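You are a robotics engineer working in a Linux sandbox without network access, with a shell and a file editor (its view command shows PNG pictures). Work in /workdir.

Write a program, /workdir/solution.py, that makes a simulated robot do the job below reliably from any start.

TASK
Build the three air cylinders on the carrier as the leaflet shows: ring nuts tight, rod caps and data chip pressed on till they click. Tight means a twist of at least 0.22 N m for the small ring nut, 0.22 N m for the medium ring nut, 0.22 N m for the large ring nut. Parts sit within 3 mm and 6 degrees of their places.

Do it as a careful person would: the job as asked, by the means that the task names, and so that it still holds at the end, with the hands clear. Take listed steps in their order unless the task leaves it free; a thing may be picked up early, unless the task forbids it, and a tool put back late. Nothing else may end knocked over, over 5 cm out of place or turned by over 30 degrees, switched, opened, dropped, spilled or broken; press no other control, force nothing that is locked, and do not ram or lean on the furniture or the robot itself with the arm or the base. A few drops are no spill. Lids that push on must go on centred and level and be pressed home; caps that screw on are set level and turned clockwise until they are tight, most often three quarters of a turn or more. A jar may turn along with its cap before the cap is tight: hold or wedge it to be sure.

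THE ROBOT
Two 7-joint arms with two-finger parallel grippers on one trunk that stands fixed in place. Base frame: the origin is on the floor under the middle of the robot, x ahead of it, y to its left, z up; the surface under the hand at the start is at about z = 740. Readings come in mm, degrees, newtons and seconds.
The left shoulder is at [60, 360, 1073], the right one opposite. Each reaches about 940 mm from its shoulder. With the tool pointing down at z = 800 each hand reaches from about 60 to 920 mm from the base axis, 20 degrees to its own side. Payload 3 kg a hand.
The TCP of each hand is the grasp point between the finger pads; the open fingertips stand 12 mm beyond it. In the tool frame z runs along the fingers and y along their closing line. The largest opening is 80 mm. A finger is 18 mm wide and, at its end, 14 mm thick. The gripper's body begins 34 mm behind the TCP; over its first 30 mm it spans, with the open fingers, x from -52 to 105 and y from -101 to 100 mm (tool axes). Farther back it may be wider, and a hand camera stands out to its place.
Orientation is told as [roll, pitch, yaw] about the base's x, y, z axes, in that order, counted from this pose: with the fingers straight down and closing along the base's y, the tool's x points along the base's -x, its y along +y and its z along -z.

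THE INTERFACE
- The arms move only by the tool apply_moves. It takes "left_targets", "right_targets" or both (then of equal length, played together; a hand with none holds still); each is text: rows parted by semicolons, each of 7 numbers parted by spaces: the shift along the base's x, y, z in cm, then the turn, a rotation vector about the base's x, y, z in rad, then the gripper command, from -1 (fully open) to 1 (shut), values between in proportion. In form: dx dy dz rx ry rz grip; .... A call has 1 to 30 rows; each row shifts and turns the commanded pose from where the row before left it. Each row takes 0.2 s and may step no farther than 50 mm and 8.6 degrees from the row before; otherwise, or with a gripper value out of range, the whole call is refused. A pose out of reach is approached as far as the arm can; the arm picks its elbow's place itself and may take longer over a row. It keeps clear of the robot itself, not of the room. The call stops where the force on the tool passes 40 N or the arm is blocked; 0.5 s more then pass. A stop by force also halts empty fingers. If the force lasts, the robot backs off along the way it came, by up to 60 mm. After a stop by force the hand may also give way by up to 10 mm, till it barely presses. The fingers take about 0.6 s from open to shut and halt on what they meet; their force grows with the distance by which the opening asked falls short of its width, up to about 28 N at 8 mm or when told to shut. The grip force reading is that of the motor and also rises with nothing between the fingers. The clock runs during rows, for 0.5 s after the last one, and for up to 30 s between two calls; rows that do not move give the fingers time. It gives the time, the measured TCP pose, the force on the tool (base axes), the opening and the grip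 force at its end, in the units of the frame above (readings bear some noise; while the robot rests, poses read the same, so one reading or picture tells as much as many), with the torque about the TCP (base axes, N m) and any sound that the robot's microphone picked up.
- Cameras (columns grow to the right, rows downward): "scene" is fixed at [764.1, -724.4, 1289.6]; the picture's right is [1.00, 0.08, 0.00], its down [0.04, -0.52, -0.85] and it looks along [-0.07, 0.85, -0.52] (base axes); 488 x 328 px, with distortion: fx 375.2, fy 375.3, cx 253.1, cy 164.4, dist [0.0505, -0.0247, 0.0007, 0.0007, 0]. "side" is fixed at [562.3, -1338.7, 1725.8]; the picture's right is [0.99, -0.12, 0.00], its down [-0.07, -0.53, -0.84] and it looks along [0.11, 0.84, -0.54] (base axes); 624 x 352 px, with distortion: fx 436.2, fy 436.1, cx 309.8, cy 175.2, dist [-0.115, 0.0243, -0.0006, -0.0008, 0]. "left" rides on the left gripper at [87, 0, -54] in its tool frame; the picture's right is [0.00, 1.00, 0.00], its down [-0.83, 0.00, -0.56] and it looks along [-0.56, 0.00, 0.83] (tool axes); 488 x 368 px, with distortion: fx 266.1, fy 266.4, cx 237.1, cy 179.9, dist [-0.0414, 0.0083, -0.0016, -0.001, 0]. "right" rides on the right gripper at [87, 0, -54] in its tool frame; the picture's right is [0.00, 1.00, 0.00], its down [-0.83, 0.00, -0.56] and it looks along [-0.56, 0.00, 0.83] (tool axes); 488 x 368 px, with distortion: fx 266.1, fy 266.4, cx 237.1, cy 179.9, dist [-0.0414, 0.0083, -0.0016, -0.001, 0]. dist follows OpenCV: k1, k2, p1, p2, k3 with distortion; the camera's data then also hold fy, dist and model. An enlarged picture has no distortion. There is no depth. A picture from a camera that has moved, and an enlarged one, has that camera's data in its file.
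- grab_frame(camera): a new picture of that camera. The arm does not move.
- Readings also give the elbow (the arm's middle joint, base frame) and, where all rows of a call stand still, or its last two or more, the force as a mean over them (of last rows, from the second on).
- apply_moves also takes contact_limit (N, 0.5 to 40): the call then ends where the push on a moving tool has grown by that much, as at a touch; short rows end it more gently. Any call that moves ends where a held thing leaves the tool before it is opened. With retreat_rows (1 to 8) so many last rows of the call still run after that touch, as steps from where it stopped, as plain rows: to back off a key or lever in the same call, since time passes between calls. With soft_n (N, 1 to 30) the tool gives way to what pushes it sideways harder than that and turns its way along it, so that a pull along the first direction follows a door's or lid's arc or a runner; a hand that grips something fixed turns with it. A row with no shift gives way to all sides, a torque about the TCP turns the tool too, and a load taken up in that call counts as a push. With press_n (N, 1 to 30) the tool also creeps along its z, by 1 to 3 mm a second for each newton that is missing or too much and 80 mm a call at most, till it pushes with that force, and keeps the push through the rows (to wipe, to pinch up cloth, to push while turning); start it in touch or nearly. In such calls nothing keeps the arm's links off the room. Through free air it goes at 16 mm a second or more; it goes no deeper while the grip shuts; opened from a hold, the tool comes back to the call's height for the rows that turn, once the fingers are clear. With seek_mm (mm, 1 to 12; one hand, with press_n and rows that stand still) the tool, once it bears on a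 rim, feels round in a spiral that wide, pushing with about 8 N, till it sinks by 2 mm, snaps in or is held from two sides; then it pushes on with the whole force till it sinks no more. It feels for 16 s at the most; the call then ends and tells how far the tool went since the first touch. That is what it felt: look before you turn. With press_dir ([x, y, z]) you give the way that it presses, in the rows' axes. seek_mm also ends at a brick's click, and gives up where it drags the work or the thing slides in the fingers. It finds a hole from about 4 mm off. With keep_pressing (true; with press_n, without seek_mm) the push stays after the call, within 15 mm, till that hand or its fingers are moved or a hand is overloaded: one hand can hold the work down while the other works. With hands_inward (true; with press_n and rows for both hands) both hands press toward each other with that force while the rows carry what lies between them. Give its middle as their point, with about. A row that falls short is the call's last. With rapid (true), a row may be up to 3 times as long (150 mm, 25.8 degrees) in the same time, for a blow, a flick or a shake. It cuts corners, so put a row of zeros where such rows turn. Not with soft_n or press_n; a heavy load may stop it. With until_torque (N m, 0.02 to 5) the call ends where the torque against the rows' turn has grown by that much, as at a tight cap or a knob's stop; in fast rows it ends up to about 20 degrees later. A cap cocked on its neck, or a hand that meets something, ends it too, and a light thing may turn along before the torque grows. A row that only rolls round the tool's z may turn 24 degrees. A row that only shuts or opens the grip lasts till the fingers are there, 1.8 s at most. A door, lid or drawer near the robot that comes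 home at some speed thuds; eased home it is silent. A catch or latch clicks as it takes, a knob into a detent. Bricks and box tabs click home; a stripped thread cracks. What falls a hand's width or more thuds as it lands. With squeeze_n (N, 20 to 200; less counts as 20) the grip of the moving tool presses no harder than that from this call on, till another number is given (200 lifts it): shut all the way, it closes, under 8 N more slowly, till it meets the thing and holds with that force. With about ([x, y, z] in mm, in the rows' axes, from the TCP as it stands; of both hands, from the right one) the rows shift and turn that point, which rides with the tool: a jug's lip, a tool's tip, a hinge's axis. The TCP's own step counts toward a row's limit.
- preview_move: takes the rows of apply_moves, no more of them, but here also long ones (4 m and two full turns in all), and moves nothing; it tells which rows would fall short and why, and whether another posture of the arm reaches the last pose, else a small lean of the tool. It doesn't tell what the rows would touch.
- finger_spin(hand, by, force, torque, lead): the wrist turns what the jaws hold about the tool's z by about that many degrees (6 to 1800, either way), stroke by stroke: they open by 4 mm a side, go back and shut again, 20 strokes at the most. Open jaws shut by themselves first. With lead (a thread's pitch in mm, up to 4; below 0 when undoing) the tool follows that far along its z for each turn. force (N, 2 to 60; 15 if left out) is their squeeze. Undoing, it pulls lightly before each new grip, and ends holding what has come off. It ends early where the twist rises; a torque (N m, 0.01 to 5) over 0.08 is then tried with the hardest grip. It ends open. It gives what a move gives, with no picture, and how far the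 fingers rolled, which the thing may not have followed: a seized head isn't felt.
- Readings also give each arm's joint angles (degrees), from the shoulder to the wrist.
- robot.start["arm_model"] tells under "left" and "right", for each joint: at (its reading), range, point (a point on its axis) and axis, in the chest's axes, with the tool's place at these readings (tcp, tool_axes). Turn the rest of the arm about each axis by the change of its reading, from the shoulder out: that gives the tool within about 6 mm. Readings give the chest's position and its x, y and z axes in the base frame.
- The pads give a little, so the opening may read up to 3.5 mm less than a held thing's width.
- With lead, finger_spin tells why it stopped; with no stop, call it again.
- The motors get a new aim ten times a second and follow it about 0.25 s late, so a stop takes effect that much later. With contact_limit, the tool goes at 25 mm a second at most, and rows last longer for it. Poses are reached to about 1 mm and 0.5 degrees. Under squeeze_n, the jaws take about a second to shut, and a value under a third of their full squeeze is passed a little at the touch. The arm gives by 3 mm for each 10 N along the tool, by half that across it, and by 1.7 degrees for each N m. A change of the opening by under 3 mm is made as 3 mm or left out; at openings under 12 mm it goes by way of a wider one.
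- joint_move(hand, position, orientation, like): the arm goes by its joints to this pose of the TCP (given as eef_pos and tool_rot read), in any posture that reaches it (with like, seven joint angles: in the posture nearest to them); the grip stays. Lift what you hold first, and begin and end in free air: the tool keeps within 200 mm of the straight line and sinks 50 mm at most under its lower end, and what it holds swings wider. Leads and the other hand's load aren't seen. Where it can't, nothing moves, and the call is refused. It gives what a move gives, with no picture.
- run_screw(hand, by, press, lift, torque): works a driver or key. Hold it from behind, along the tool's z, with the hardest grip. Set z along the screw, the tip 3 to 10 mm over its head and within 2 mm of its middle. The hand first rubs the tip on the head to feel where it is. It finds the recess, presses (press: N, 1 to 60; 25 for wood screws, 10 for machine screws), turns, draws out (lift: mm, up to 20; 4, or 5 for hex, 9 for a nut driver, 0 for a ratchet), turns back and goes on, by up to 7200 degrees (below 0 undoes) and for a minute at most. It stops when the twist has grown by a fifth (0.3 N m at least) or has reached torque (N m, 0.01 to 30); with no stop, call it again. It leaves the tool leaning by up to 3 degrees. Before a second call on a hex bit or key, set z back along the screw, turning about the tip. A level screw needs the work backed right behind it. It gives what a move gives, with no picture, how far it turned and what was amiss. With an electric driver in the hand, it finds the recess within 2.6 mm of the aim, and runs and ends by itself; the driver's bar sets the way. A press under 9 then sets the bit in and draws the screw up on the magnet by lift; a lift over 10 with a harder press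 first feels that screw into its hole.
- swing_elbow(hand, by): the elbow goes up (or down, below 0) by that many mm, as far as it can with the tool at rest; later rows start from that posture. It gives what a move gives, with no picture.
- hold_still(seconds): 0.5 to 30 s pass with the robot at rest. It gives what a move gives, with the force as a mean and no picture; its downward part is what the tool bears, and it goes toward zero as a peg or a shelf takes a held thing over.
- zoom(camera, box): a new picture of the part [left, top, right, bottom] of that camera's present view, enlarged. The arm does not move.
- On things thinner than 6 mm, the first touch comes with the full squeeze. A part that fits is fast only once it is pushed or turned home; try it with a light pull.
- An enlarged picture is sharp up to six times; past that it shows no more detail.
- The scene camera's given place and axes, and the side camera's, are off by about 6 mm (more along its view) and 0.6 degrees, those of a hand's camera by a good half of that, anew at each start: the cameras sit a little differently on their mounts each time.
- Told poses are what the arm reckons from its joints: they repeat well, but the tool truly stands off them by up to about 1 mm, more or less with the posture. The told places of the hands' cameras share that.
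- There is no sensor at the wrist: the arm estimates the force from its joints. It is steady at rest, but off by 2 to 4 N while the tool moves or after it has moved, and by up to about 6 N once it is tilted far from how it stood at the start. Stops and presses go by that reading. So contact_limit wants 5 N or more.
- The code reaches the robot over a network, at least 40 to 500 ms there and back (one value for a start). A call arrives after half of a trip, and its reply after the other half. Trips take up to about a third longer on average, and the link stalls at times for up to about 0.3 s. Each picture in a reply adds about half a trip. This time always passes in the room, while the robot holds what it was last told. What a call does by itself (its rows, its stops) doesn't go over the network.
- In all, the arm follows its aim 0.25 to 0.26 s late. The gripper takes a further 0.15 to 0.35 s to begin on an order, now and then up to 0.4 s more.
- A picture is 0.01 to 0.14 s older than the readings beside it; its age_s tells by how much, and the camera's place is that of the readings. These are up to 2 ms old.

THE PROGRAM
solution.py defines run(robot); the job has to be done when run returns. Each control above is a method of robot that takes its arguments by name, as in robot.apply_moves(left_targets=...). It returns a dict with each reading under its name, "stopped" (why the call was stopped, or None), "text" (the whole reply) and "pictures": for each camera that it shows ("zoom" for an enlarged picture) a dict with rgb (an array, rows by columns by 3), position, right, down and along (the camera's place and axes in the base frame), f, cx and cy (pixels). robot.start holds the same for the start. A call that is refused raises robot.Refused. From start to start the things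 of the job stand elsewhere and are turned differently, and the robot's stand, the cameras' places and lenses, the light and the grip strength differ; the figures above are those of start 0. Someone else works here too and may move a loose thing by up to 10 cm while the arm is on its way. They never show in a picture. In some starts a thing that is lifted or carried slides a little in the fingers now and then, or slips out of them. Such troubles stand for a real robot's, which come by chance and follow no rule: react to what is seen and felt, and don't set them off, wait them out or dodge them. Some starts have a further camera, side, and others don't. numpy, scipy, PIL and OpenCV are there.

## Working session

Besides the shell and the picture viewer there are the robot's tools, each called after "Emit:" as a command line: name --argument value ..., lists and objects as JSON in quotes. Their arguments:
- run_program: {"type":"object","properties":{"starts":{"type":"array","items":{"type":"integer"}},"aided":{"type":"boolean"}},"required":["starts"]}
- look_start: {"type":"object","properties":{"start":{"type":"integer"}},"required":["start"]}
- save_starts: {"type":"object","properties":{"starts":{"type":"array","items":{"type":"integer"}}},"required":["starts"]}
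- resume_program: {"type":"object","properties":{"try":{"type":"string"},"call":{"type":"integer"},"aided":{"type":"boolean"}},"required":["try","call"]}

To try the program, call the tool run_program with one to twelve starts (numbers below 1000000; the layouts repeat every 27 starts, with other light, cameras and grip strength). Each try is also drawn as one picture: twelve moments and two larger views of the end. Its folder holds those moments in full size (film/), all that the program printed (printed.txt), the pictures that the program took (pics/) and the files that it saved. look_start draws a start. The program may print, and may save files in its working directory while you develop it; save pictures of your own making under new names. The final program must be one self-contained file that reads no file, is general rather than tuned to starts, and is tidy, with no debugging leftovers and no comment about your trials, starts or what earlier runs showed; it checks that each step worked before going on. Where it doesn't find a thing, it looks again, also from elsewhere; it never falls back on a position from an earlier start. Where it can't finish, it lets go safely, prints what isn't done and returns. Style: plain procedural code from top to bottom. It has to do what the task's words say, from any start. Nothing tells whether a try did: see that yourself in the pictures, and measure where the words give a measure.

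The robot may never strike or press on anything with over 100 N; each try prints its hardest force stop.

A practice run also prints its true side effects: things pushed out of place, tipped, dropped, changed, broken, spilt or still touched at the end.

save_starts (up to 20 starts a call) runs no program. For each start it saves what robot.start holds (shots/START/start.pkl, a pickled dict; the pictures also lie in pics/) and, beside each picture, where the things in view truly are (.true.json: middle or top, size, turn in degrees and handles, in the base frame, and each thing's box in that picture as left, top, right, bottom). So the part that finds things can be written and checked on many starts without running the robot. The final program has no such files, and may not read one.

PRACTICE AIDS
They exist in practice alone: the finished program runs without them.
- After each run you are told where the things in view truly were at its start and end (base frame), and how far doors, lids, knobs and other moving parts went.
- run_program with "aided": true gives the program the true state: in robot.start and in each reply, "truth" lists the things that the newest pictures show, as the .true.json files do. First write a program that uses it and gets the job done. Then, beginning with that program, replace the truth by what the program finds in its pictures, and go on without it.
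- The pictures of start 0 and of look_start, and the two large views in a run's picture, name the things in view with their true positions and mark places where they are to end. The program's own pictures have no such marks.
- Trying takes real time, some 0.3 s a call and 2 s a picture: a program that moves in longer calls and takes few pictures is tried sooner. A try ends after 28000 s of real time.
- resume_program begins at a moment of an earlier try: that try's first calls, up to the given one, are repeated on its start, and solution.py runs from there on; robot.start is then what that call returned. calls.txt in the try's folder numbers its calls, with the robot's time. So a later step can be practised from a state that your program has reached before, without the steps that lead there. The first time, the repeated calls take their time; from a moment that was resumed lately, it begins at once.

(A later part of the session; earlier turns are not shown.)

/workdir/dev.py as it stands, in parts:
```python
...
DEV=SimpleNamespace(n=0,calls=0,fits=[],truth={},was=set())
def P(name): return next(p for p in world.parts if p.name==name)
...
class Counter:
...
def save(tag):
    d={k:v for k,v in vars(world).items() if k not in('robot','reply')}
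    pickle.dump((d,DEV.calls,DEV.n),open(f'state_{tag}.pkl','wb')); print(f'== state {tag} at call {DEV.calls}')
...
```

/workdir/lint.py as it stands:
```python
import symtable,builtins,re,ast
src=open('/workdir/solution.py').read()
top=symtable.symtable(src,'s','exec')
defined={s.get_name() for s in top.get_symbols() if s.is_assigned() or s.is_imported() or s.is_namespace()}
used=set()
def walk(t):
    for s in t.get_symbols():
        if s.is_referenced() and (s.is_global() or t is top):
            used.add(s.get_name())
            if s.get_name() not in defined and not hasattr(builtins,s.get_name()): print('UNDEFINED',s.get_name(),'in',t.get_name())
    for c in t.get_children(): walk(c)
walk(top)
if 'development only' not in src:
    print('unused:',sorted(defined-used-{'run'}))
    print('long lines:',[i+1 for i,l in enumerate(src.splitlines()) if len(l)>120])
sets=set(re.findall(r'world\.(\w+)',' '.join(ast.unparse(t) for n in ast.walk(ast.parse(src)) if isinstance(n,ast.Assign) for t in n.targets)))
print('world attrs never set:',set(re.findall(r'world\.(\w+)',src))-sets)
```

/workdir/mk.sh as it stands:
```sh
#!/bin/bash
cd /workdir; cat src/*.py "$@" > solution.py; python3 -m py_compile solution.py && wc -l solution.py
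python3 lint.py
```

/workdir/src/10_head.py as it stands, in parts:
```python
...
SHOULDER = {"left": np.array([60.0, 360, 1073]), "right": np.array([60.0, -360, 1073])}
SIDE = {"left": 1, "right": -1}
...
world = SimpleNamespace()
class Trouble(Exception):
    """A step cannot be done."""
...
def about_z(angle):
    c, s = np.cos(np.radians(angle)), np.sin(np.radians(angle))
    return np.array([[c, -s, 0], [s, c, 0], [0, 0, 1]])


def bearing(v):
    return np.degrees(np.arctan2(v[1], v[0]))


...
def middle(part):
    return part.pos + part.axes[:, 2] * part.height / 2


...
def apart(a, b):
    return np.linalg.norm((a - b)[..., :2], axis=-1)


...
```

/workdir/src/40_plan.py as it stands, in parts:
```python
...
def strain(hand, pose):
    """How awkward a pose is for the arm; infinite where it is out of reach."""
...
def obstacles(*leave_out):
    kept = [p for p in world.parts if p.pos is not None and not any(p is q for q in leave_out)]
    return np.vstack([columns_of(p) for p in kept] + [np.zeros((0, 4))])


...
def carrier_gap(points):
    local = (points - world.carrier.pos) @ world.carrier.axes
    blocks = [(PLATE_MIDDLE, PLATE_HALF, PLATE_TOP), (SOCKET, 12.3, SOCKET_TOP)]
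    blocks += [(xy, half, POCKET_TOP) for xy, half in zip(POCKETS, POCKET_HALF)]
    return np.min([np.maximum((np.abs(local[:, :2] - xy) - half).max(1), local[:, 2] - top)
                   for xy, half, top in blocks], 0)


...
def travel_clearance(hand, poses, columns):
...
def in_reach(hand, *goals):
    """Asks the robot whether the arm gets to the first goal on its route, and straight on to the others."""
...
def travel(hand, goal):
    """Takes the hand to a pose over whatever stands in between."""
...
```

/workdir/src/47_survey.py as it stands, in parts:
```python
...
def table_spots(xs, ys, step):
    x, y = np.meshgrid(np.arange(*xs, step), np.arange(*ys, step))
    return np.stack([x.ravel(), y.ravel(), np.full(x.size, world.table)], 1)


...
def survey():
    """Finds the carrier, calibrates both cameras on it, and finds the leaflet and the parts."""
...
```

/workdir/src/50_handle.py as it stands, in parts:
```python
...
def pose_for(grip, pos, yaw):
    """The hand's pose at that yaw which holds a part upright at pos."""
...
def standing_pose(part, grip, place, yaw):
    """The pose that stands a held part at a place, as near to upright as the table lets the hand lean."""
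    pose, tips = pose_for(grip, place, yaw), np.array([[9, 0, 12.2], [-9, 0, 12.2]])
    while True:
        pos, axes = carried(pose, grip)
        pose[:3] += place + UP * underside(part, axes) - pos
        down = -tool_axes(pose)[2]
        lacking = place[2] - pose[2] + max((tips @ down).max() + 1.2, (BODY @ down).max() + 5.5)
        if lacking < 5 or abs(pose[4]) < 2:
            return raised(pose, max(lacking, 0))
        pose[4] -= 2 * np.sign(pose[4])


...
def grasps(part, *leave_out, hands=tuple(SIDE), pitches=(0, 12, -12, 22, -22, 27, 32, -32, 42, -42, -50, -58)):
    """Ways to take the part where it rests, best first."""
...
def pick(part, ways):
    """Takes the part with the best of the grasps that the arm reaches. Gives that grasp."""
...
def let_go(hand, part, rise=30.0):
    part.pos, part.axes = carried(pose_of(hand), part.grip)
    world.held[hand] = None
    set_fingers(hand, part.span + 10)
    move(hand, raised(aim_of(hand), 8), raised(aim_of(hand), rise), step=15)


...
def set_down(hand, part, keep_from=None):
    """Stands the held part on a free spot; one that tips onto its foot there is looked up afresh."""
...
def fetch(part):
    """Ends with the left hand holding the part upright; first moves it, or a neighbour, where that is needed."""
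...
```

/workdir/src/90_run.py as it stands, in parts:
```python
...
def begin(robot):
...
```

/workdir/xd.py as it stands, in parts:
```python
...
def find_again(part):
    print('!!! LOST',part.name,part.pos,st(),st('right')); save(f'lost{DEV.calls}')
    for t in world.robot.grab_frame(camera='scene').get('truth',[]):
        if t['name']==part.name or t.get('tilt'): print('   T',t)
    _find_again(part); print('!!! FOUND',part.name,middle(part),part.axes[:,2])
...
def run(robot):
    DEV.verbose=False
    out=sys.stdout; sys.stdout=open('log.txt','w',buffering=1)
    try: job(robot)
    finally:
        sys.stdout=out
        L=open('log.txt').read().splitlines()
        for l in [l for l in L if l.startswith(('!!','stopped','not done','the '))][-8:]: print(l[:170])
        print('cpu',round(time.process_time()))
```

```bash
cd /workdir && grep -v "   fit" runs/023_start14/log.txt | cut -c1-200; grep "   fit" runs/023_start14/log.txt | cut -c1-120; echo; grep -v "   fit" runs/024_start11/log.txt | cut -c1-200
```

```text
!!! LOST small piston [617.51 -85.42 844.68] [120] t=167.4 [618.1 -85.4 933.5 -38.4  -0.1] F=[2.1, 1.3, 0.1] M=[-0.01, 0.2, -0.09] w=0.0 gf=26.9 stopped in row 6 (left hand): the held thing left the t
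== state lost120 at call 120
   T {'name': 'small piston', 'centre': [682.0, -60.0, 749.0], 'size': [24.0, 24.0, 96.0], 'yaw': -66.0, 'tilt': 95, 'foot_top_z': [731.0, 767.0]}
!! LOOKED ROUND [617.51 -85.42 844.68]
!!! FOUND small piston [682.51 -61.12 749.05] [ 0.92  0.38 -0.09]
PICKED right small piston room 24 [-60.4   -0.02   0.13] [140] t=210.2 [692.2 -55.1 768.6 202.4  -0.2] F=[1.1, 3.1, -1.8] M=[-0.4, 0.03, 0.04] w=8.8 gf=37.5 
SET right small piston [635.01 -15.62 740.06]
PICKED left small piston room 29 [ 0.26 -0.31 87.58] [156] t=244.2 [635.1 -15.  842.3 -33.2   0.2] F=[-0.2, 0.6, -0.9] M=[-0.01, 0.09, 0.08] w=9.2 gf=37.8 
LINED small piston [-0.21  1.35 78.8 ] [ 0.13 -0.25 87.73] [159] t=250.6 [765.4 243.1 906.6   0.4   0. ] F=[0.9, 1.0, -0.1] M=[-0.18, 0.13, 0.01] w=9.2 gf=37.5 
CENTRED 74 [0. 0.] [-0.01 -0.15 77.5 ]
LOW 0.5 [ 0.39  0.05 21.7 ] [161] t=256.0 [766.  241.8 849.5   0.4   0. ] F=[0.0, 2.2, 0.1] M=[-0.2, 0.03, -0.07] w=9.2 gf=38.4 
== state small_piston at call 165
   fit 28 medium spring sup=0.97 pos=[763.75 -80.96 740.06] d=[ 0.03 -0.26 -0.  ] tilt=[-0. -0.] yaw=-0.0
   fit 29 large spring sup=1.00 pos=[ 588.99 -157.17  740.06] d=[-0.25 -0.17 -0.  ] tilt=[-0.  0.] yaw=-0.0
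   fit 30 small rod cap sup=1.00 pos=[ 649.57 -134.86  740.06] d=[-0.05 -0.19 -0.  ] tilt=[-0.  0.] yaw=0.0
   fit 31 medium rod cap sup=1.00 pos=[ 738.24 -138.24  740.06] d=[ 0.06 -0.2  -0.  ] tilt=[-0.  0.] yaw=-0.0
   fit 32 small piston sup=0.19 pos=[660.83 -62.19 740.06] d=[0.83 0.31 0.  ] tilt=[-0. -0.] yaw=-174.6
   fit 33 small piston sup=0.81 pos=[638.32 -79.4  753.14] d=[-0.25  0.5   0.  ] tilt=[52.75 21.81] yaw=-157.5
   fit 34 medium piston sup=0.16 pos=[659.38 -56.04 740.06] d=[0.88 0.46 0.  ] tilt=[-0. -0.] yaw=-173.1
   fit 35 medium piston sup=0.54 pos=[632.21 -79.46 756.94] d=[1.07 1.74 0.  ] tilt=[52.9 21. ] yaw=-158.4
   fit 36 large piston sup=0.23 pos=[670.27 -81.35 740.06] d=[1.27 0.65 0.  ] tilt=[-0. -0.] yaw=-179.4
   fit 37 large piston sup=0.32 pos=[624.36 -79.8  761.14] d=[-0.95  1.43 -0.  ] tilt=[52.72 20.98] yaw=-158.3
   fit 38 medium spring sup=0.38 pos=[697.24 -52.39 740.06] d=[-0.26 -0.39 -0.  ] tilt=[ 0. -0.] yaw=-173.1
   fit 39 medium spring sup=0.34 pos=[684.28 -54.01 750.11] d=[0.16 1.14 0.  ] tilt=[52.63 22.65] yaw=23.2
   fit 40 medium ring nut sup=0.18 pos=[659.46 -71.93 740.06] d=[0.96 1.07 0.  ] tilt=[0. 0.] yaw=-177.1
   fit 41 medium ring nut sup=0.28 pos=[676.13 -46.35 764.26] d=[-0.88 -0.79 -0.  ] tilt=[  9.27 -56.54] yaw=-80.7
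   fit 42 medium ring nut sup=0.14 pos=[684.22 -42.25 756.06] d=[-1.28  0.75 -0.  ] tilt=[0. 0.] yaw=9.1
   fit 43 medium rod cap sup=0.41 pos=[706.89 -48.02 740.06] d=[0.39 0.98 0.  ] tilt=[ 0. -0.] yaw=-172.7
   fit 44 medium rod cap sup=0.43 pos=[656.71 -74.74 750.02] d=[-0.71 -0.05 -0.  ] tilt=[46.99 32.78] yaw=35.0
   fit 45 medium rod cap sup=0.40 pos=[705.8  -48.24 757.06] d=[-0.7   0.76 -0.  ] tilt=[-0.  0.] yaw=7.3
   fit 46 small piston sup=0.52 pos=[637.73 -79.35 753.14] d=[-0.58  0.05  0.  ] tilt=[51.97 23.63] yaw=-155.5
   fit 47 small piston sup=0.86 pos=[637.24 -77.69 753.14] d=[-0.48  1.63  0.  ] tilt=[52.8 21.7] yaw=-157.7
   fit 48 small piston (held) sup=0.75 pos=[636.36 -78.1  768.26] d=[-0.29 -0.1  -0.19] tilt=[52.79 21.69] yaw=-157.6
   fit 49 small piston (held) sup=0.94 pos=[635.1  -15.45 755.45] d=[-0.08 -0.09  0.84] tilt=[3.62 0.93] yaw=10.7
   fit 50 small piston sup=0.95 pos=[635.31 -15.7  740.06] d=[ 0.3  -0.08  0.  ] tilt=[-0. -0.] yaw=10.9
   fit 51 small piston sup=0.92 pos=[635.33 -15.59 740.06] d=[-0.15 -0.16  0.  ] tilt=[0. 0.] yaw=10.9
   fit 52 small piston (held) sup=0.93 pos=[635.05 -15.16 754.72] d=[-0.08  0.03  0.05] tilt=[0.02 0.03] yaw=10.9
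   fit 53 small piston (held) sup=0.91 pos=[765.87 242.35 824.97] d=[ 0.12  0.07 -0.15] tilt=[0.32 0.13] yaw=44.4
   fit 54 small piston sup=0.93 pos=[765.59 241.33 761.99] d=[ 0.11 -0.17 -0.07] tilt=[ 0. -0.] yaw=0.2
   fit 55 small piston sup=0.91 pos=[765.26 241.33 762.06] d=[-0.22 -0.16 -0.  ] tilt=[-0. -0.] yaw=0.2

!! LOOKED ROUND [711.49 317.02 740.12]
PICKED left medium piston room 26 [-0.43  0.06 87.41] [80] t=153.4 [652.2 316.  842.7  -4.2  -0.2] F=[0.1, 0.9, -1.2] M=[0.01, 0.03, -0.18] w=11.5 gf=32.4 
SET left medium piston [582.12 119.44 740.12]
!! LOOKED ROUND [711.26 316.6  740.12]
PICKED left data chip room 6 [-0.35 -0.21 20.33] [100] t=189.1 [710.6 315.7 775.2  68.3   0.2] F=[-0.2, 0.5, -1.2] M=[-0.08, -0.04, -0.11] w=16.8 gf=33.7 
LINED data chip [ 0.07  0.17 22.5 ] [-0.15 -0.2  20.18] [103] t=197.2 [720.8 202.5 782.8   0.2   0. ] F=[-0.7, 0.2, -0.4] M=[-0.02, -0.03, -0.02] w=16.8 gf=33.0 
CENTRED 18 [0. 0.] [ 0.07  0.17 22.5 ]
LOW 1.9 [ 0.5  -0.03 12.9 ] [104] t=199.8 [721.2 202.3 773.2   0.2   0.1] F=[-1.7, 1.1, 3.7] M=[-0.05, -0.11, -0.12] w=16.8 gf=32.9 
!  [106] None ['heard: snap']
PRESSED (15, 22) [107] t=206.3 [721.4 202.  771.    0.2   0.3] F=[-3.8, 1.2, 13.5] M=[0.01, -0.15, -0.21] w=16.8 gf=32.4 
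== state data_chip at call 111
```

```bash
cd /workdir && python3 - <<'EOF'
def sub(path,a,b):
    s=open(path).read(); assert s.count(a)==1,(path,a,s.count(a)); open(path,'w').write(s.replace(a,b))
sub('src/50_handle.py','''    pose, tips = pose_for(grip, place, yaw), np.array([[9, 0, 12.2], [-9, 0, 12.2]])
''','''    pose, tips = pose_for(grip, place, yaw), np.array([[9, 0, 12.2], [-9, 0, 12.2]])
    pose[4] = np.clip(pose[4], -72, 72)
''')
EOF
cat > x10.py <<'EOF'
def truth_of(name):
    for cam in ('left','right','scene'):
        for t in world.robot.grab_frame(camera=cam).get('truth',[]):
            if t['name']==name: return f"{t['centre']} tilt {t['tilt']}"
def topple(part,pitch):
    fetch(part)
    spots=table_spots((600,760),(-100,600),15.0); cols=obstacles(part)
    gaps=np.minimum((apart(spots[:,None,:2],cols[:,:2])-cols[:,2]).min(1),carrier_gap(spots))
    for i in np.argsort(-gaps)[:60]:
        for wound in (-180,-160,-195,-140):
            pose=np.array([*spots[i],bearing(spots[i]-SHOULDER['left'])+wound,pitch]); pose[2]=world.table+max(62,part.hold*np.cos(np.radians(pitch))+part.radius+8)
            if strain('left',pose)<np.inf and travel_clearance('left',[pose],cols)>4 and in_reach('left',pose):
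                travel('left',pose); let_go('left',part); world.robot.hold_still(seconds=2); return
    raise Trouble('no place to topple')
PLAN={0:['small spring','large rod cap','small guide bush'],1:['data chip','medium barrel','large piston'],2:['medium rod cap','medium ring nut','large spring'],
      3:['small barrel','large guide bush','small rod cap'],4:['medium spring','large barrel','small ring nut'],8:['medium piston','large ring nut','medium guide bush']}
def job(robot):
    k=int(os.getcwd().split('start')[-1]); begin(Counter(robot)); survey()
    for name in PLAN[k%27]:
        part=P(name)
        try:
            topple(part,-85); print('@@ toppled',name,truth_of(name))
            find_again(part); print('@@ found',middle(part),'tilt',round(np.degrees(np.arccos(part.axes[2,2]))))
            if len(part.tilts)==3 and abs(part.axes[2,2])<.2:
                fetch(part); print('@@ righted',truth_of(name)); topple(part,-85); find_again(part); print('@@ toppled again',truth_of(name),'found',round(np.degrees(np.arccos(part.axes[2,2]))))
                if abs(part.axes[2,2])<.2:
                    m=middle(part); part.axes=about_z(180)@part.axes; part.pos=m-part.axes[:,2]*part.height/2
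                    g=pick(part,grasps(part)); set_down(g.hand,part); print('@@ inverted',truth_of(name),'found',round(np.degrees(np.arccos(part.axes[2,2]))))
            fetch(part); set_down('left',part); print('@@ righted',name,truth_of(name))
        except Trouble as t:
            print('@@ TROUBLE',t,truth_of(name)); save(f'trouble{DEV.calls}')
            for h in SIDE:
                if world.held[h] is not None: let_go(h,world.held[h])
            if part.pos is None: world.parts=[p for p in world.parts if p is not part]
    sys.stdout.flush()
    open('sum.txt','w').write(''.join(l for l in open('log.txt') if l.startswith('@@')))
EOF
./mk.sh dev.py xd.py x10.py && sed -i "s/if l.startswith(('!!','stopped','not done','the '))\]\[-8:\]/if l.startswith(('!! [','!!! L','stopped','not done','the '))][-5:]/" xd.py && ./mk.sh dev.py xd.py x10.py
```

```text
1721 solution.py
world attrs never set: set()
1721 solution.py
world attrs never set: set()
```

Emit:
run_program --starts '[0,1,2,3,4,8]' --aided true

```text
start 0: the program crashed; ended at 117 s after 74 calls; force stops 0; side effects: none; picture: runs/025_start0/film.png
truly, at the start (base frame, mm): small barrel middle [730.0, 349.0, 771.0], turned -114.0 degrees; small piston middle [665.0, -43.0, 788.0], turned -95.0 degrees; small spring middle [735.0, 577.0, 757.0], turned -88.0 degrees; small guide bush middle [759.0, 526.0, 751.0], turned -73.0 degrees; medium barrel middle [810.0, -78.0, 771.0], turned -101.0 degrees; medium piston middle [574.0, 393.0, 788.0], turned -87.0 degrees; medium spring middle [611.0, -137.0, 757.0], turned -117.0 degrees; medium guide bush middle [844.0, 375.0, 751.0], turned -64.0 degrees; large barrel middle [730.0, -55.0, 771.0], turned -71.0 degrees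; large piston middle [615.0, 301.0, 788.0], turned -109.0 degrees; large spring middle [574.0, -81.0, 757.0], turned -110.0 degrees; large guide bush middle [828.0, 451.0, 751.0], turned -91.0 degrees; small ring nut middle [796.0, -169.0, 748.0], turned -102.0 degrees; small rod cap middle [683.0, -194.0, 748.0], turned -94.0 degrees; medium ring nut middle [659.0, 550.0, 748.0], turned -84.0 degrees; medium rod cap middle [790.0, -250.0, 748.0], turned -113.0 degrees
truly, at the end (base frame, mm): small barrel middle [730.0, 349.0, 771.0], turned -114.0 degrees; small piston middle [665.0, -43.0, 788.0], turned -95.0 degrees; small spring middle [663.0, -2.0, 749.0], turned 58.0 degrees; small guide bush middle [759.0, 526.0, 751.0], turned -73.0 degrees; medium barrel middle [810.0, -78.0, 771.0], turned -101.0 degrees; medium piston middle [574.0, 393.0, 788.0], turned -87.0 degrees; medium spring middle [611.0, -137.0, 757.0], turned -117.0 degrees; medium guide bush middle [844.0, 375.0, 751.0], turned -64.0 degrees; large barrel middle [730.0, -55.0, 771.0], turned -71.0 degrees; large piston middle [615.0, 301.0, 788.0], turned -109.0 degrees; large spring middle [574.0, -81.0, 757.0], turned -110.0 degrees; large guide bush middle [828.0, 451.0, 751.0], turned -91.0 degrees; small ring nut middle [796.0, -169.0, 748.0], turned -102.0 degrees; small rod cap middle [683.0, -194.0, 748.0], turned -94.0 degrees; medium ring nut middle [659.0, 550.0, 748.0], turned -84.0 degrees; medium rod cap middle [790.0, -250.0, 748.0], turned -113.0 degrees
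!!! LOST small spring [629.94  18.47 796.59] [70] t=108.9 [601.   35.9 831.7 148.8 -85. ] F=[-0.1, -0.7, 0.5] M=[0.08, -0.02, 0.2] w=28.1 gf=0.0  [70] t=108.9 [ 469.4 -49
cpu 22
Traceback (most recent call last):
  File "solution.py", line 1680, in run
    try: job(robot)
         ~~~^^^^^^^
  File "solution.py", line 1708, in job
    find_again(part); print('@@ found',middle(part),'tilt',round(np.degrees(np.arccos(part.axes[2,2]))))
    ~~~~~~~~~~^^^^^^
  File "solution.py", line 1674, in find_again
    _find_again(part); print('!!! FOUND',part.name,middle(part),part.axes[:,2])
    ~~~~~~~~~~~^^^^^^
  File "solution.py", line 1069, in find_again
    look_round(place)
    ~~~~~~~~~~^^^^^^^
  File "solution.py", line 1650, in g
    r=f(*a,**k); after(r,*a,**k); return r
  File "solution.py", line 1055, in look_round
    look_out(*near[0])
    ~~~~~~~~^^^^^^^^^^
  File "solution.py", line 1020, in look_out
    travel(hand, within_reach(hand, np.array([x, y, world.table + 270, yaw, 0])))
    ~~~~~~^^^^^^^^^^^^^^^^^^^^^^^^^^^^^^^^^^^^^^^^^^^^^^^^^^^^^^^^^^^^^^^^^^^^^^^
  File "solution.py", line 806, in travel
    stopped = send(hand, poses + [goal])
  File "solution.py", line 595, in send
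    reply = world.robot.apply_moves(**rows_for(hand, some), **options)
  File "solution.py", line 1602, in g
    r=f(**k); DEV.calls+=1
Refused: row 1 steps farther than a row can; nothing moved

start 1: the program crashed; ended at 101 s after 71 calls; force stops 0; side effects: none; picture: runs/025_start1/film.png
truly, at the start (base frame, mm): small barrel middle [797.0, 371.0, 771.0], turned -75.0 degrees; small piston middle [610.0, -71.0, 788.0], turned -100.0 degrees; small spring middle [700.0, 429.0, 757.0], turned -96.0 degrees; small guide bush middle [600.0, 457.0, 751.0], turned -118.0 degrees; medium barrel middle [771.0, -36.0, 771.0], turned -98.0 degrees; medium piston middle [554.0, 277.0, 788.0], turned -56.0 degrees; medium spring middle [654.0, -66.0, 757.0], turned -61.0 degrees; medium guide bush middle [635.0, 366.0, 751.0], turned -66.0 degrees; large barrel middle [632.0, 37.0, 771.0], turned -83.0 degrees; large piston middle [721.0, 372.0, 788.0], turned -119.0 degrees; large spring middle [601.0, -178.0, 757.0], turned -119.0 degrees; large guide bush middle [830.0, 440.0, 751.0], turned -102.0 degrees; small ring nut middle [858.0, -120.0, 748.0], turned -54.0 degrees; small rod cap middle [553.0, -143.0, 748.0], turned -67.0 degrees; medium ring nut middle [602.0, 551.0, 748.0], turned -97.0 degrees; medium rod cap middle [813.0, -203.0, 748.0], turned -59.0 degrees
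truly, at the end (base frame, mm): small barrel middle [797.0, 371.0, 771.0], turned -75.0 degrees; small piston middle [610.0, -71.0, 788.0], turned -100.0 degrees; small spring middle [700.0, 429.0, 757.0], turned -96.0 degrees; small guide bush middle [600.0, 457.0, 751.0], turned -118.0 degrees; medium barrel middle [771.0, -36.0, 771.0], turned -98.0 degrees; medium piston middle [554.0, 277.0, 788.0], turned -56.0 degrees; medium spring middle [654.0, -66.0, 757.0], turned -61.0 degrees; medium guide bush middle [635.0, 366.0, 751.0], turned -66.0 degrees; large barrel middle [632.0, 37.0, 771.0], turned -83.0 degrees; large piston middle [721.0, 372.0, 788.0], turned -119.0 degrees; large spring middle [601.0, -178.0, 757.0], turned -119.0 degrees; large guide bush middle [830.0, 440.0, 751.0], turned -102.0 degrees; small ring nut middle [858.0, -120.0, 748.0], turned -54.0 degrees; small rod cap middle [553.0, -143.0, 748.0], turned -67.0 degrees; medium ring nut middle [602.0, 551.0, 748.0], turned -97.0 degrees; medium rod cap middle [813.0, -203.0, 748.0], turned -59.0 degrees
!!! LOST data chip [769.88 596.34 799.82] [67] t=94.0 [749.5  589.9  832.9  198.71 -85.  ] F=[0.9, -1.0, -2.1] M=[0.21, -0.33, -0.02] w=27.5 gf=0.0  [67] t=94.0 [ 470.4 -
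cpu 20
Traceback (most recent call last):
  File "solution.py", line 1680, in run
    try: job(robot)
         ~~~^^^^^^^
  File "solution.py", line 1708, in job
    find_again(part); print('@@ found',middle(part),'tilt',round(np.degrees(np.arccos(part.axes[2,2]))))
    ~~~~~~~~~~^^^^^^
  File "solution.py", line 1674, in find_again
    _find_again(part); print('!!! FOUND',part.name,middle(part),part.axes[:,2])
    ~~~~~~~~~~~^^^^^^
  File "solution.py", line 1069, in find_again
    look_round(place)
    ~~~~~~~~~~^^^^^^^
  File "solution.py", line 1650, in g
    r=f(*a,**k); after(r,*a,**k); return r
  File "solution.py", line 1055, in look_round
    look_out(*near[0])
    ~~~~~~~~^^^^^^^^^^
  File "solution.py", line 1020, in look_out
    travel(hand, within_reach(hand, np.array([x, y, world.table + 270, yaw, 0])))
    ~~~~~~^^^^^^^^^^^^^^^^^^^^^^^^^^^^^^^^^^^^^^^^^^^^^^^^^^^^^^^^^^^^^^^^^^^^^^^
  File "solution.py", line 806, in travel
    stopped = send(hand, poses + [goal])
  File "solution.py", line 595, in send
    reply = world.robot.apply_moves(**rows_for(hand, some), **options)
  File "solution.py", line 1602, in g
    r=f(**k); DEV.calls+=1
Refused: row 1 steps farther than a row can; nothing moved

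start 2: the program crashed; ended at 158 s after 103 calls; force stops 0; side effects: none; picture: runs/025_start2/film.png
truly, at the start (base frame, mm): small barrel middle [828.0, 378.0, 771.0], turned -71.0 degrees; small piston middle [583.0, 5.0, 788.0], turned -107.0 degrees; small spring middle [691.0, 492.0, 757.0], turned -100.0 degrees; small guide bush middle [627.0, 417.0, 751.0], turned -83.0 degrees; medium barrel middle [815.0, -77.0, 771.0], turned -108.0 degrees; medium piston middle [717.0, 324.0, 788.0], turned -83.0 degrees; medium spring middle [622.0, -157.0, 757.0], turned -77.0 degrees; medium guide bush middle [763.0, 444.0, 751.0], turned -95.0 degrees; large barrel middle [740.0, -70.0, 771.0], turned -87.0 degrees; large piston middle [643.0, 291.0, 788.0], turned -93.0 degrees; large spring middle [592.0, -70.0, 757.0], turned -75.0 degrees; large guide bush middle [911.0, 370.0, 751.0], turned -113.0 degrees; small ring nut middle [814.0, -184.0, 748.0], turned -84.0 degrees; small rod cap middle [722.0, -138.0, 748.0], turned -101.0 degrees; medium ring nut middle [650.0, 571.0, 748.0], turned -101.0 degrees; medium rod cap middle [705.0, -187.0, 748.0], turned -96.0 degrees
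truly, at the end (base frame, mm): small barrel middle [828.0, 378.0, 771.0], turned -71.0 degrees; small piston middle [583.0, 5.0, 788.0], turned -107.0 degrees; small spring middle [691.0, 492.0, 757.0], turned -100.0 degrees; small guide bush middle [627.0, 417.0, 751.0], turned -83.0 degrees; medium barrel middle [815.0, -77.0, 771.0], turned -108.0 degrees; medium piston middle [717.0, 324.0, 788.0], turned -83.0 degrees; medium spring middle [622.0, -157.0, 757.0], turned -77.0 degrees; medium guide bush middle [763.0, 444.0, 751.0], turned -95.0 degrees; large barrel middle [740.0, -70.0, 771.0], turned -87.0 degrees; large piston middle [643.0, 291.0, 788.0], turned -93.0 degrees; large spring middle [592.0, -70.0, 757.0], turned -75.0 degrees; large guide bush middle [911.0, 370.0, 751.0], turned -113.0 degrees; small ring nut middle [814.0, -184.0, 748.0], turned -84.0 degrees; small rod cap middle [722.0, -138.0, 748.0], turned -101.0 degrees; medium ring nut middle [582.0, 580.0, 748.0], turned 117.0 degrees; medium rod cap middle [655.0, -90.0, 748.0], turned -115.0 degrees
!!! LOST medium ring nut [619.73 597.21 800.58] [99] t=149.7 [600.2  588.6  832.1  203.21 -85.1 ] F=[1.7, -0.1, -3.0] M=[0.15, -0.64, 0.12] w=59.0 gf=0.1  [99] t=149.7 [ 
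cpu 25
Traceback (most recent call last):
  File "solution.py", line 1680, in run
    try: job(robot)
         ~~~^^^^^^^
  File "solution.py", line 1708, in job
    find_again(part); print('@@ found',middle(part),'tilt',round(np.degrees(np.arccos(part.axes[2,2]))))
    ~~~~~~~~~~^^^^^^
  File "solution.py", line 1674, in find_again
    _find_again(part); print('!!! FOUND',part.name,middle(part),part.axes[:,2])
    ~~~~~~~~~~~^^^^^^
  File "solution.py", line 1069, in find_again
    look_round(place)
    ~~~~~~~~~~^^^^^^^
  File "solution.py", line 1650, in g
    r=f(*a,**k); after(r,*a,**k); return r
  File "solution.py", line 1055, in look_round
    look_out(*near[0])
    ~~~~~~~~^^^^^^^^^^
  File "solution.py", line 1020, in look_out
    travel(hand, within_reach(hand, np.array([x, y, world.table + 270, yaw, 0])))
    ~~~~~~^^^^^^^^^^^^^^^^^^^^^^^^^^^^^^^^^^^^^^^^^^^^^^^^^^^^^^^^^^^^^^^^^^^^^^^
  File "solution.py", line 806, in travel
    stopped = send(hand, poses + [goal])
  File "solution.py", line 595, in send
    reply = world.robot.apply_moves(**rows_for(hand, some), **options)
  File "solution.py", line 1602, in g
    r=f(**k); DEV.calls+=1
Refused: row 1 steps farther than a row can; nothing moved

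start 3: the program crashed; ended at 160 s after 88 calls; force stops 0; side effects: none; picture: runs/025_start3/film.png
truly, at the start (base frame, mm): small barrel middle [893.0, 348.0, 771.0], turned -68.0 degrees; small piston middle [580.0, -14.0, 788.0], turned -92.0 degrees; small spring middle [766.0, 493.0, 757.0], turned -99.0 degrees; small guide bush middle [647.0, 449.0, 751.0], turned -97.0 degrees; medium barrel middle [803.0, -49.0, 771.0], turned -88.0 degrees; medium piston middle [647.0, 358.0, 788.0], turned -76.0 degrees; medium spring middle [673.0, -173.0, 757.0], turned -114.0 degrees; medium guide bush middle [711.0, 462.0, 751.0], turned -114.0 degrees; large barrel middle [715.0, -38.0, 771.0], turned -84.0 degrees; large piston middle [727.0, 376.0, 788.0], turned -90.0 degrees; large spring middle [570.0, -73.0, 757.0], turned -127.0 degrees; large guide bush middle [860.0, 427.0, 751.0], turned -90.0 degrees; small ring nut middle [795.0, -116.0, 748.0], turned -79.0 degrees; small rod cap middle [561.0, -161.0, 748.0], turned -120.0 degrees; medium ring nut middle [648.0, 588.0, 748.0], turned -67.0 degrees; medium rod cap middle [830.0, -269.0, 748.0], turned -55.0 degrees
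truly, at the end (base frame, mm): small barrel middle [581.0, 229.0, 757.0], turned 150.0 degrees; small piston middle [580.0, -14.0, 788.0], turned -92.0 degrees; small spring middle [766.0, 493.0, 757.0], turned -99.0 degrees; small guide bush middle [647.0, 449.0, 751.0], turned -97.0 degrees; medium barrel middle [803.0, -49.0, 771.0], turned -88.0 degrees; medium piston middle [647.0, 358.0, 788.0], turned -76.0 degrees; medium spring middle [673.0, -173.0, 757.0], turned -114.0 degrees; medium guide bush middle [711.0, 462.0, 751.0], turned -114.0 degrees; large barrel middle [715.0, -38.0, 771.0], turned -84.0 degrees; large piston middle [727.0, 376.0, 788.0], turned -90.0 degrees; large spring middle [570.0, -73.0, 757.0], turned -127.0 degrees; large guide bush middle [860.0, 427.0, 751.0], turned -90.0 degrees; small ring nut middle [795.0, -116.0, 748.0], turned -79.0 degrees; small rod cap middle [561.0, -161.0, 748.0], turned -120.0 degrees; medium ring nut middle [648.0, 588.0, 748.0], turned -67.0 degrees; medium rod cap middle [830.0, -269.0, 748.0], turned -55.0 degrees
!!! LOST small barrel [654.43 249.28 795.75] [84] t=150.8 [599.  259.9 831.6 169.5 -84.8] F=[-3.0, -1.3, -1.6] M=[-0.1, -0.12, -0.01] w=42.8 gf=0.1  [84] t=150.8 [ 470.1 
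cpu 23
Traceback (most recent call last):
  File "solution.py", line 1680, in run
    try: job(robot)
         ~~~^^^^^^^
  File "solution.py", line 1708, in job
    find_again(part); print('@@ found',middle(part),'tilt',round(np.degrees(np.arccos(part.axes[2,2]))))
    ~~~~~~~~~~^^^^^^
  File "solution.py", line 1674, in find_again
    _find_again(part); print('!!! FOUND',part.name,middle(part),part.axes[:,2])
    ~~~~~~~~~~~^^^^^^
  File "solution.py", line 1069, in find_again
    look_round(place)
    ~~~~~~~~~~^^^^^^^
  File "solution.py", line 1650, in g
    r=f(*a,**k); after(r,*a,**k); return r
  File "solution.py", line 1055, in look_round
    look_out(*near[0])
    ~~~~~~~~^^^^^^^^^^
  File "solution.py", line 1020, in look_out
    travel(hand, within_reach(hand, np.array([x, y, world.table + 270, yaw, 0])))
    ~~~~~~^^^^^^^^^^^^^^^^^^^^^^^^^^^^^^^^^^^^^^^^^^^^^^^^^^^^^^^^^^^^^^^^^^^^^^^
  File "solution.py", line 806, in travel
    stopped = send(hand, poses + [goal])
  File "solution.py", line 595, in send
    reply = world.robot.apply_moves(**rows_for(hand, some), **options)
  File "solution.py", line 1602, in g
    r=f(**k); DEV.calls+=1
Refused: row 1 steps farther than a row can; nothing moved

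start 4: the program crashed; ended at 115 s after 91 calls; force stops 0; side effects: none; picture: runs/025_start4/film.png
truly, at the start (base frame, mm): small barrel middle [921.0, 365.0, 771.0], turned -116.0 degrees; small piston middle [693.0, -94.0, 788.0], turned -62.0 degrees; small spring middle [745.0, 587.0, 757.0], turned -116.0 degrees; small guide bush middle [568.0, 415.0, 751.0], turned -60.0 degrees; medium barrel middle [762.0, -52.0, 771.0], turned -116.0 degrees; medium piston middle [652.0, 319.0, 788.0], turned -73.0 degrees; medium spring middle [639.0, -111.0, 757.0], turned -84.0 degrees; medium guide bush middle [697.0, 425.0, 751.0], turned -65.0 degrees; large barrel middle [641.0, 48.0, 771.0], turned -89.0 degrees; large piston middle [714.0, 347.0, 788.0], turned -72.0 degrees; large spring middle [587.0, -83.0, 757.0], turned -123.0 degrees; large guide bush middle [809.0, 443.0, 751.0], turned -105.0 degrees; small ring nut middle [796.0, -125.0, 748.0], turned -107.0 degrees; small rod cap middle [599.0, -267.0, 748.0], turned -55.0 degrees; medium ring nut middle [559.0, 528.0, 748.0], turned -105.0 degrees; medium rod cap middle [843.0, -244.0, 748.0], turned -76.0 degrees
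truly, at the end (base frame, mm): small barrel middle [921.0, 365.0, 771.0], turned -116.0 degrees; small piston middle [693.0, -94.0, 788.0], turned -62.0 degrees; small spring middle [745.0, 587.0, 757.0], turned -116.0 degrees; small guide bush middle [568.0, 415.0, 751.0], turned -60.0 degrees; medium barrel middle [762.0, -52.0, 771.0], turned -116.0 degrees; medium piston middle [652.0, 319.0, 788.0], turned -73.0 degrees; medium spring middle [642.0, 203.0, 750.0], turned 75.0 degrees; medium guide bush middle [697.0, 425.0, 751.0], turned -65.0 degrees; large barrel middle [641.0, 48.0, 771.0], turned -89.0 degrees; large piston middle [714.0, 347.0, 788.0], turned -72.0 degrees; large spring middle [587.0, -83.0, 757.0], turned -123.0 degrees; large guide bush middle [809.0, 443.0, 751.0], turned -105.0 degrees; small ring nut middle [796.0, -125.0, 748.0], turned -107.0 degrees; small rod cap middle [599.0, -267.0, 748.0], turned -55.0 degrees; medium ring nut middle [559.0, 528.0, 748.0], turned -105.0 degrees; medium rod cap middle [843.0, -244.0, 748.0], turned -76.0 degrees
!!! LOST medium spring [631.9  206.4  796.74] [87] t=109.4 [599.9  215.2  831.2  165.11 -85.2 ] F=[4.4, 1.1, 3.5] M=[0.04, 0.53, -0.08] w=30.4 gf=0.0  [87] t=109.4 [ 470.
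cpu 28
Traceback (most recent call last):
  File "solution.py", line 1680, in run
    try: job(robot)
         ~~~^^^^^^^
  File "solution.py", line 1708, in job
    find_again(part); print('@@ found',middle(part),'tilt',round(np.degrees(np.arccos(part.axes[2,2]))))
    ~~~~~~~~~~^^^^^^
  File "solution.py", line 1674, in find_again
    _find_again(part); print('!!! FOUND',part.name,middle(part),part.axes[:,2])
    ~~~~~~~~~~~^^^^^^
  File "solution.py", line 1069, in find_again
    look_round(place)
    ~~~~~~~~~~^^^^^^^
  File "solution.py", line 1650, in g
    r=f(*a,**k); after(r,*a,**k); return r
  File "solution.py", line 1055, in look_round
    look_out(*near[0])
    ~~~~~~~~^^^^^^^^^^
  File "solution.py", line 1020, in look_out
    travel(hand, within_reach(hand, np.array([x, y, world.table + 270, yaw, 0])))
    ~~~~~~^^^^^^^^^^^^^^^^^^^^^^^^^^^^^^^^^^^^^^^^^^^^^^^^^^^^^^^^^^^^^^^^^^^^^^^
  File "solution.py", line 806, in travel
    stopped = send(hand, poses + [goal])
  File "solution.py", line 595, in send
    reply = world.robot.apply_moves(**rows_for(hand, some), **options)
  File "solution.py", line 1602, in g
    r=f(**k); DEV.calls+=1
Refused: row 1 steps farther than a row can; nothing moved

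start 8: the program crashed; ended at 104 s after 69 calls; force stops 0; side effects: none; picture: runs/025_start8/film.png
truly, at the start (base frame, mm): small barrel middle [783.0, 367.0, 771.0], turned -83.0 degrees; small piston middle [627.0, 59.0, 788.0], turned -53.0 degrees; small spring middle [681.0, 564.0, 757.0], turned -80.0 degrees; small guide bush middle [700.0, 486.0, 751.0], turned -96.0 degrees; medium barrel middle [826.0, -82.0, 771.0], turned -83.0 degrees; medium piston middle [647.0, 356.0, 788.0], turned -76.0 degrees; medium spring middle [755.0, -73.0, 757.0], turned -73.0 degrees; medium guide bush middle [719.0, 425.0, 751.0], turned -83.0 degrees; large barrel middle [682.0, -49.0, 771.0], turned -56.0 degrees; large piston middle [724.0, 353.0, 788.0], turned -100.0 degrees; large spring middle [612.0, -153.0, 757.0], turned -99.0 degrees; large guide bush middle [813.0, 434.0, 751.0], turned -92.0 degrees; small ring nut middle [789.0, -162.0, 748.0], turned -54.0 degrees; small rod cap middle [557.0, -261.0, 748.0], turned -74.0 degrees; medium ring nut middle [593.0, 562.0, 748.0], turned -51.0 degrees; medium rod cap middle [876.0, -239.0, 748.0], turned -122.0 degrees
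truly, at the end (base frame, mm): small barrel middle [783.0, 367.0, 771.0], turned -83.0 degrees; small piston middle [627.0, 59.0, 788.0], turned -53.0 degrees; small spring middle [681.0, 564.0, 757.0], turned -80.0 degrees; small guide bush middle [700.0, 486.0, 751.0], turned -96.0 degrees; medium barrel middle [826.0, -82.0, 771.0], turned -83.0 degrees; medium piston middle [631.0, 396.0, 751.0], turned 92.0 degrees; medium spring middle [755.0, -73.0, 757.0], turned -73.0 degrees; medium guide bush middle [719.0, 425.0, 751.0], turned -83.0 degrees; large barrel middle [682.0, -49.0, 771.0], turned -56.0 degrees; large piston middle [724.0, 353.0, 788.0], turned -100.0 degrees; large spring middle [612.0, -153.0, 757.0], turned -99.0 degrees; large guide bush middle [813.0, 434.0, 751.0], turned -92.0 degrees; small ring nut middle [789.0, -162.0, 748.0], turned -54.0 degrees; small rod cap middle [557.0, -261.0, 748.0], turned -74.0 degrees; medium ring nut middle [593.0, 562.0, 748.0], turned -51.0 degrees; medium rod cap middle [876.0, -239.0, 748.0], turned -122.0 degrees
!!! LOST medium piston [687.18 399.89 795.1 ] [65] t=96.8 [600.1 394.4 832.  183.5 -85.2] F=[2.9, 0.4, 1.8] M=[-0.17, 0.19, 0.13] w=22.4 gf=0.0  [65] t=96.8 [ 469.8 -499.
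cpu 20
Traceback (most recent call last):
  File "solution.py", line 1680, in run
    try: job(robot)
         ~~~^^^^^^^
  File "solution.py", line 1708, in job
    find_again(part); print('@@ found',middle(part),'tilt',round(np.degrees(np.arccos(part.axes[2,2]))))
    ~~~~~~~~~~^^^^^^
  File "solution.py", line 1674, in find_again
    _find_again(part); print('!!! FOUND',part.name,middle(part),part.axes[:,2])
    ~~~~~~~~~~~^^^^^^
  File "solution.py", line 1069, in find_again
    look_round(place)
    ~~~~~~~~~~^^^^^^^
  File "solution.py", line 1650, in g
    r=f(*a,**k); after(r,*a,**k); return r
  File "solution.py", line 1055, in look_round
    look_out(*near[0])
    ~~~~~~~~^^^^^^^^^^
  File "solution.py", line 1020, in look_out
    travel(hand, within_reach(hand, np.array([x, y, world.table + 270, yaw, 0])))
    ~~~~~~^^^^^^^^^^^^^^^^^^^^^^^^^^^^^^^^^^^^^^^^^^^^^^^^^^^^^^^^^^^^^^^^^^^^^^^
  File "solution.py", line 806, in travel
    stopped = send(hand, poses + [goal])
  File "solution.py", line 595, in send
    reply = world.robot.apply_moves(**rows_for(hand, some), **options)
  File "solution.py", line 1602, in g
    r=f(**k); DEV.calls+=1
Refused: row 1 steps farther than a row can; nothing moved
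```

```bash
cd /workdir && tail -8 runs/025_start8/calls.txt; cat > x9.py <<'EOF'
def job(robot):
    print('stopped',robot.start['left_joint angles'],robot.start['left_elbow'],robot.start['left_eef_pos'],robot.start['left_tool_rot'])
EOF
./mk.sh dev.py xd.py x9.py
```

```text
61 93.4 s apply_moves
62 94.8 s apply_moves
63 96.8 s apply_moves
64 99.5 s hold_still
65 99.8 s grab_frame
66 100.1 s grab_frame
67 102.0 s apply_moves
68 103.8 s apply_moves
1687 solution.py
world attrs never set: set()
```

Emit:
resume_program --try "025_start8" --call 65

```text
start 8: the program ran to its end; ended at 100 s after 0 calls; force stops 0; side effects: none; picture: runs/026_start8/film.png
truly, at the start (base frame, mm): small barrel middle [783.0, 367.0, 771.0], turned -83.0 degrees; small piston middle [627.0, 59.0, 788.0], turned -53.0 degrees; small spring middle [681.0, 564.0, 757.0], turned -80.0 degrees; small guide bush middle [700.0, 486.0, 751.0], turned -96.0 degrees; medium barrel middle [826.0, -82.0, 771.0], turned -83.0 degrees; medium piston middle [647.0, 356.0, 788.0], turned -76.0 degrees; medium spring middle [755.0, -73.0, 757.0], turned -73.0 degrees; medium guide bush middle [719.0, 425.0, 751.0], turned -83.0 degrees; large barrel middle [682.0, -49.0, 771.0], turned -56.0 degrees; large piston middle [724.0, 353.0, 788.0], turned -100.0 degrees; large spring middle [612.0, -153.0, 757.0], turned -99.0 degrees; large guide bush middle [813.0, 434.0, 751.0], turned -92.0 degrees; small ring nut middle [789.0, -162.0, 748.0], turned -54.0 degrees; small rod cap middle [557.0, -261.0, 748.0], turned -74.0 degrees; medium ring nut middle [593.0, 562.0, 748.0], turned -51.0 degrees; medium rod cap middle [876.0, -239.0, 748.0], turned -122.0 degrees
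truly, at the end (base frame, mm): small barrel middle [783.0, 367.0, 771.0], turned -83.0 degrees; small piston middle [627.0, 59.0, 788.0], turned -53.0 degrees; small spring middle [681.0, 564.0, 757.0], turned -80.0 degrees; small guide bush middle [700.0, 486.0, 751.0], turned -96.0 degrees; medium barrel middle [826.0, -82.0, 771.0], turned -83.0 degrees; medium piston middle [631.0, 396.0, 751.0], turned 92.0 degrees; medium spring middle [755.0, -73.0, 757.0], turned -73.0 degrees; medium guide bush middle [719.0, 425.0, 751.0], turned -83.0 degrees; large barrel middle [682.0, -49.0, 771.0], turned -56.0 degrees; large piston middle [724.0, 353.0, 788.0], turned -100.0 degrees; large spring middle [612.0, -153.0, 757.0], turned -99.0 degrees; large guide bush middle [813.0, 434.0, 751.0], turned -92.0 degrees; small ring nut middle [789.0, -162.0, 748.0], turned -54.0 degrees; small rod cap middle [557.0, -261.0, 748.0], turned -74.0 degrees; medium ring nut middle [593.0, 562.0, 748.0], turned -51.0 degrees; medium rod cap middle [876.0, -239.0, 748.0], turned -122.0 degrees
stopped [60.8, 50.5, -50.1, 144.4, -160.6, 72.5, 34.9] [250.9, 147.9, 1232.8] [600.1, 394.7, 831.5] [0.2, 85.2, -176.3]
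cpu 1
```

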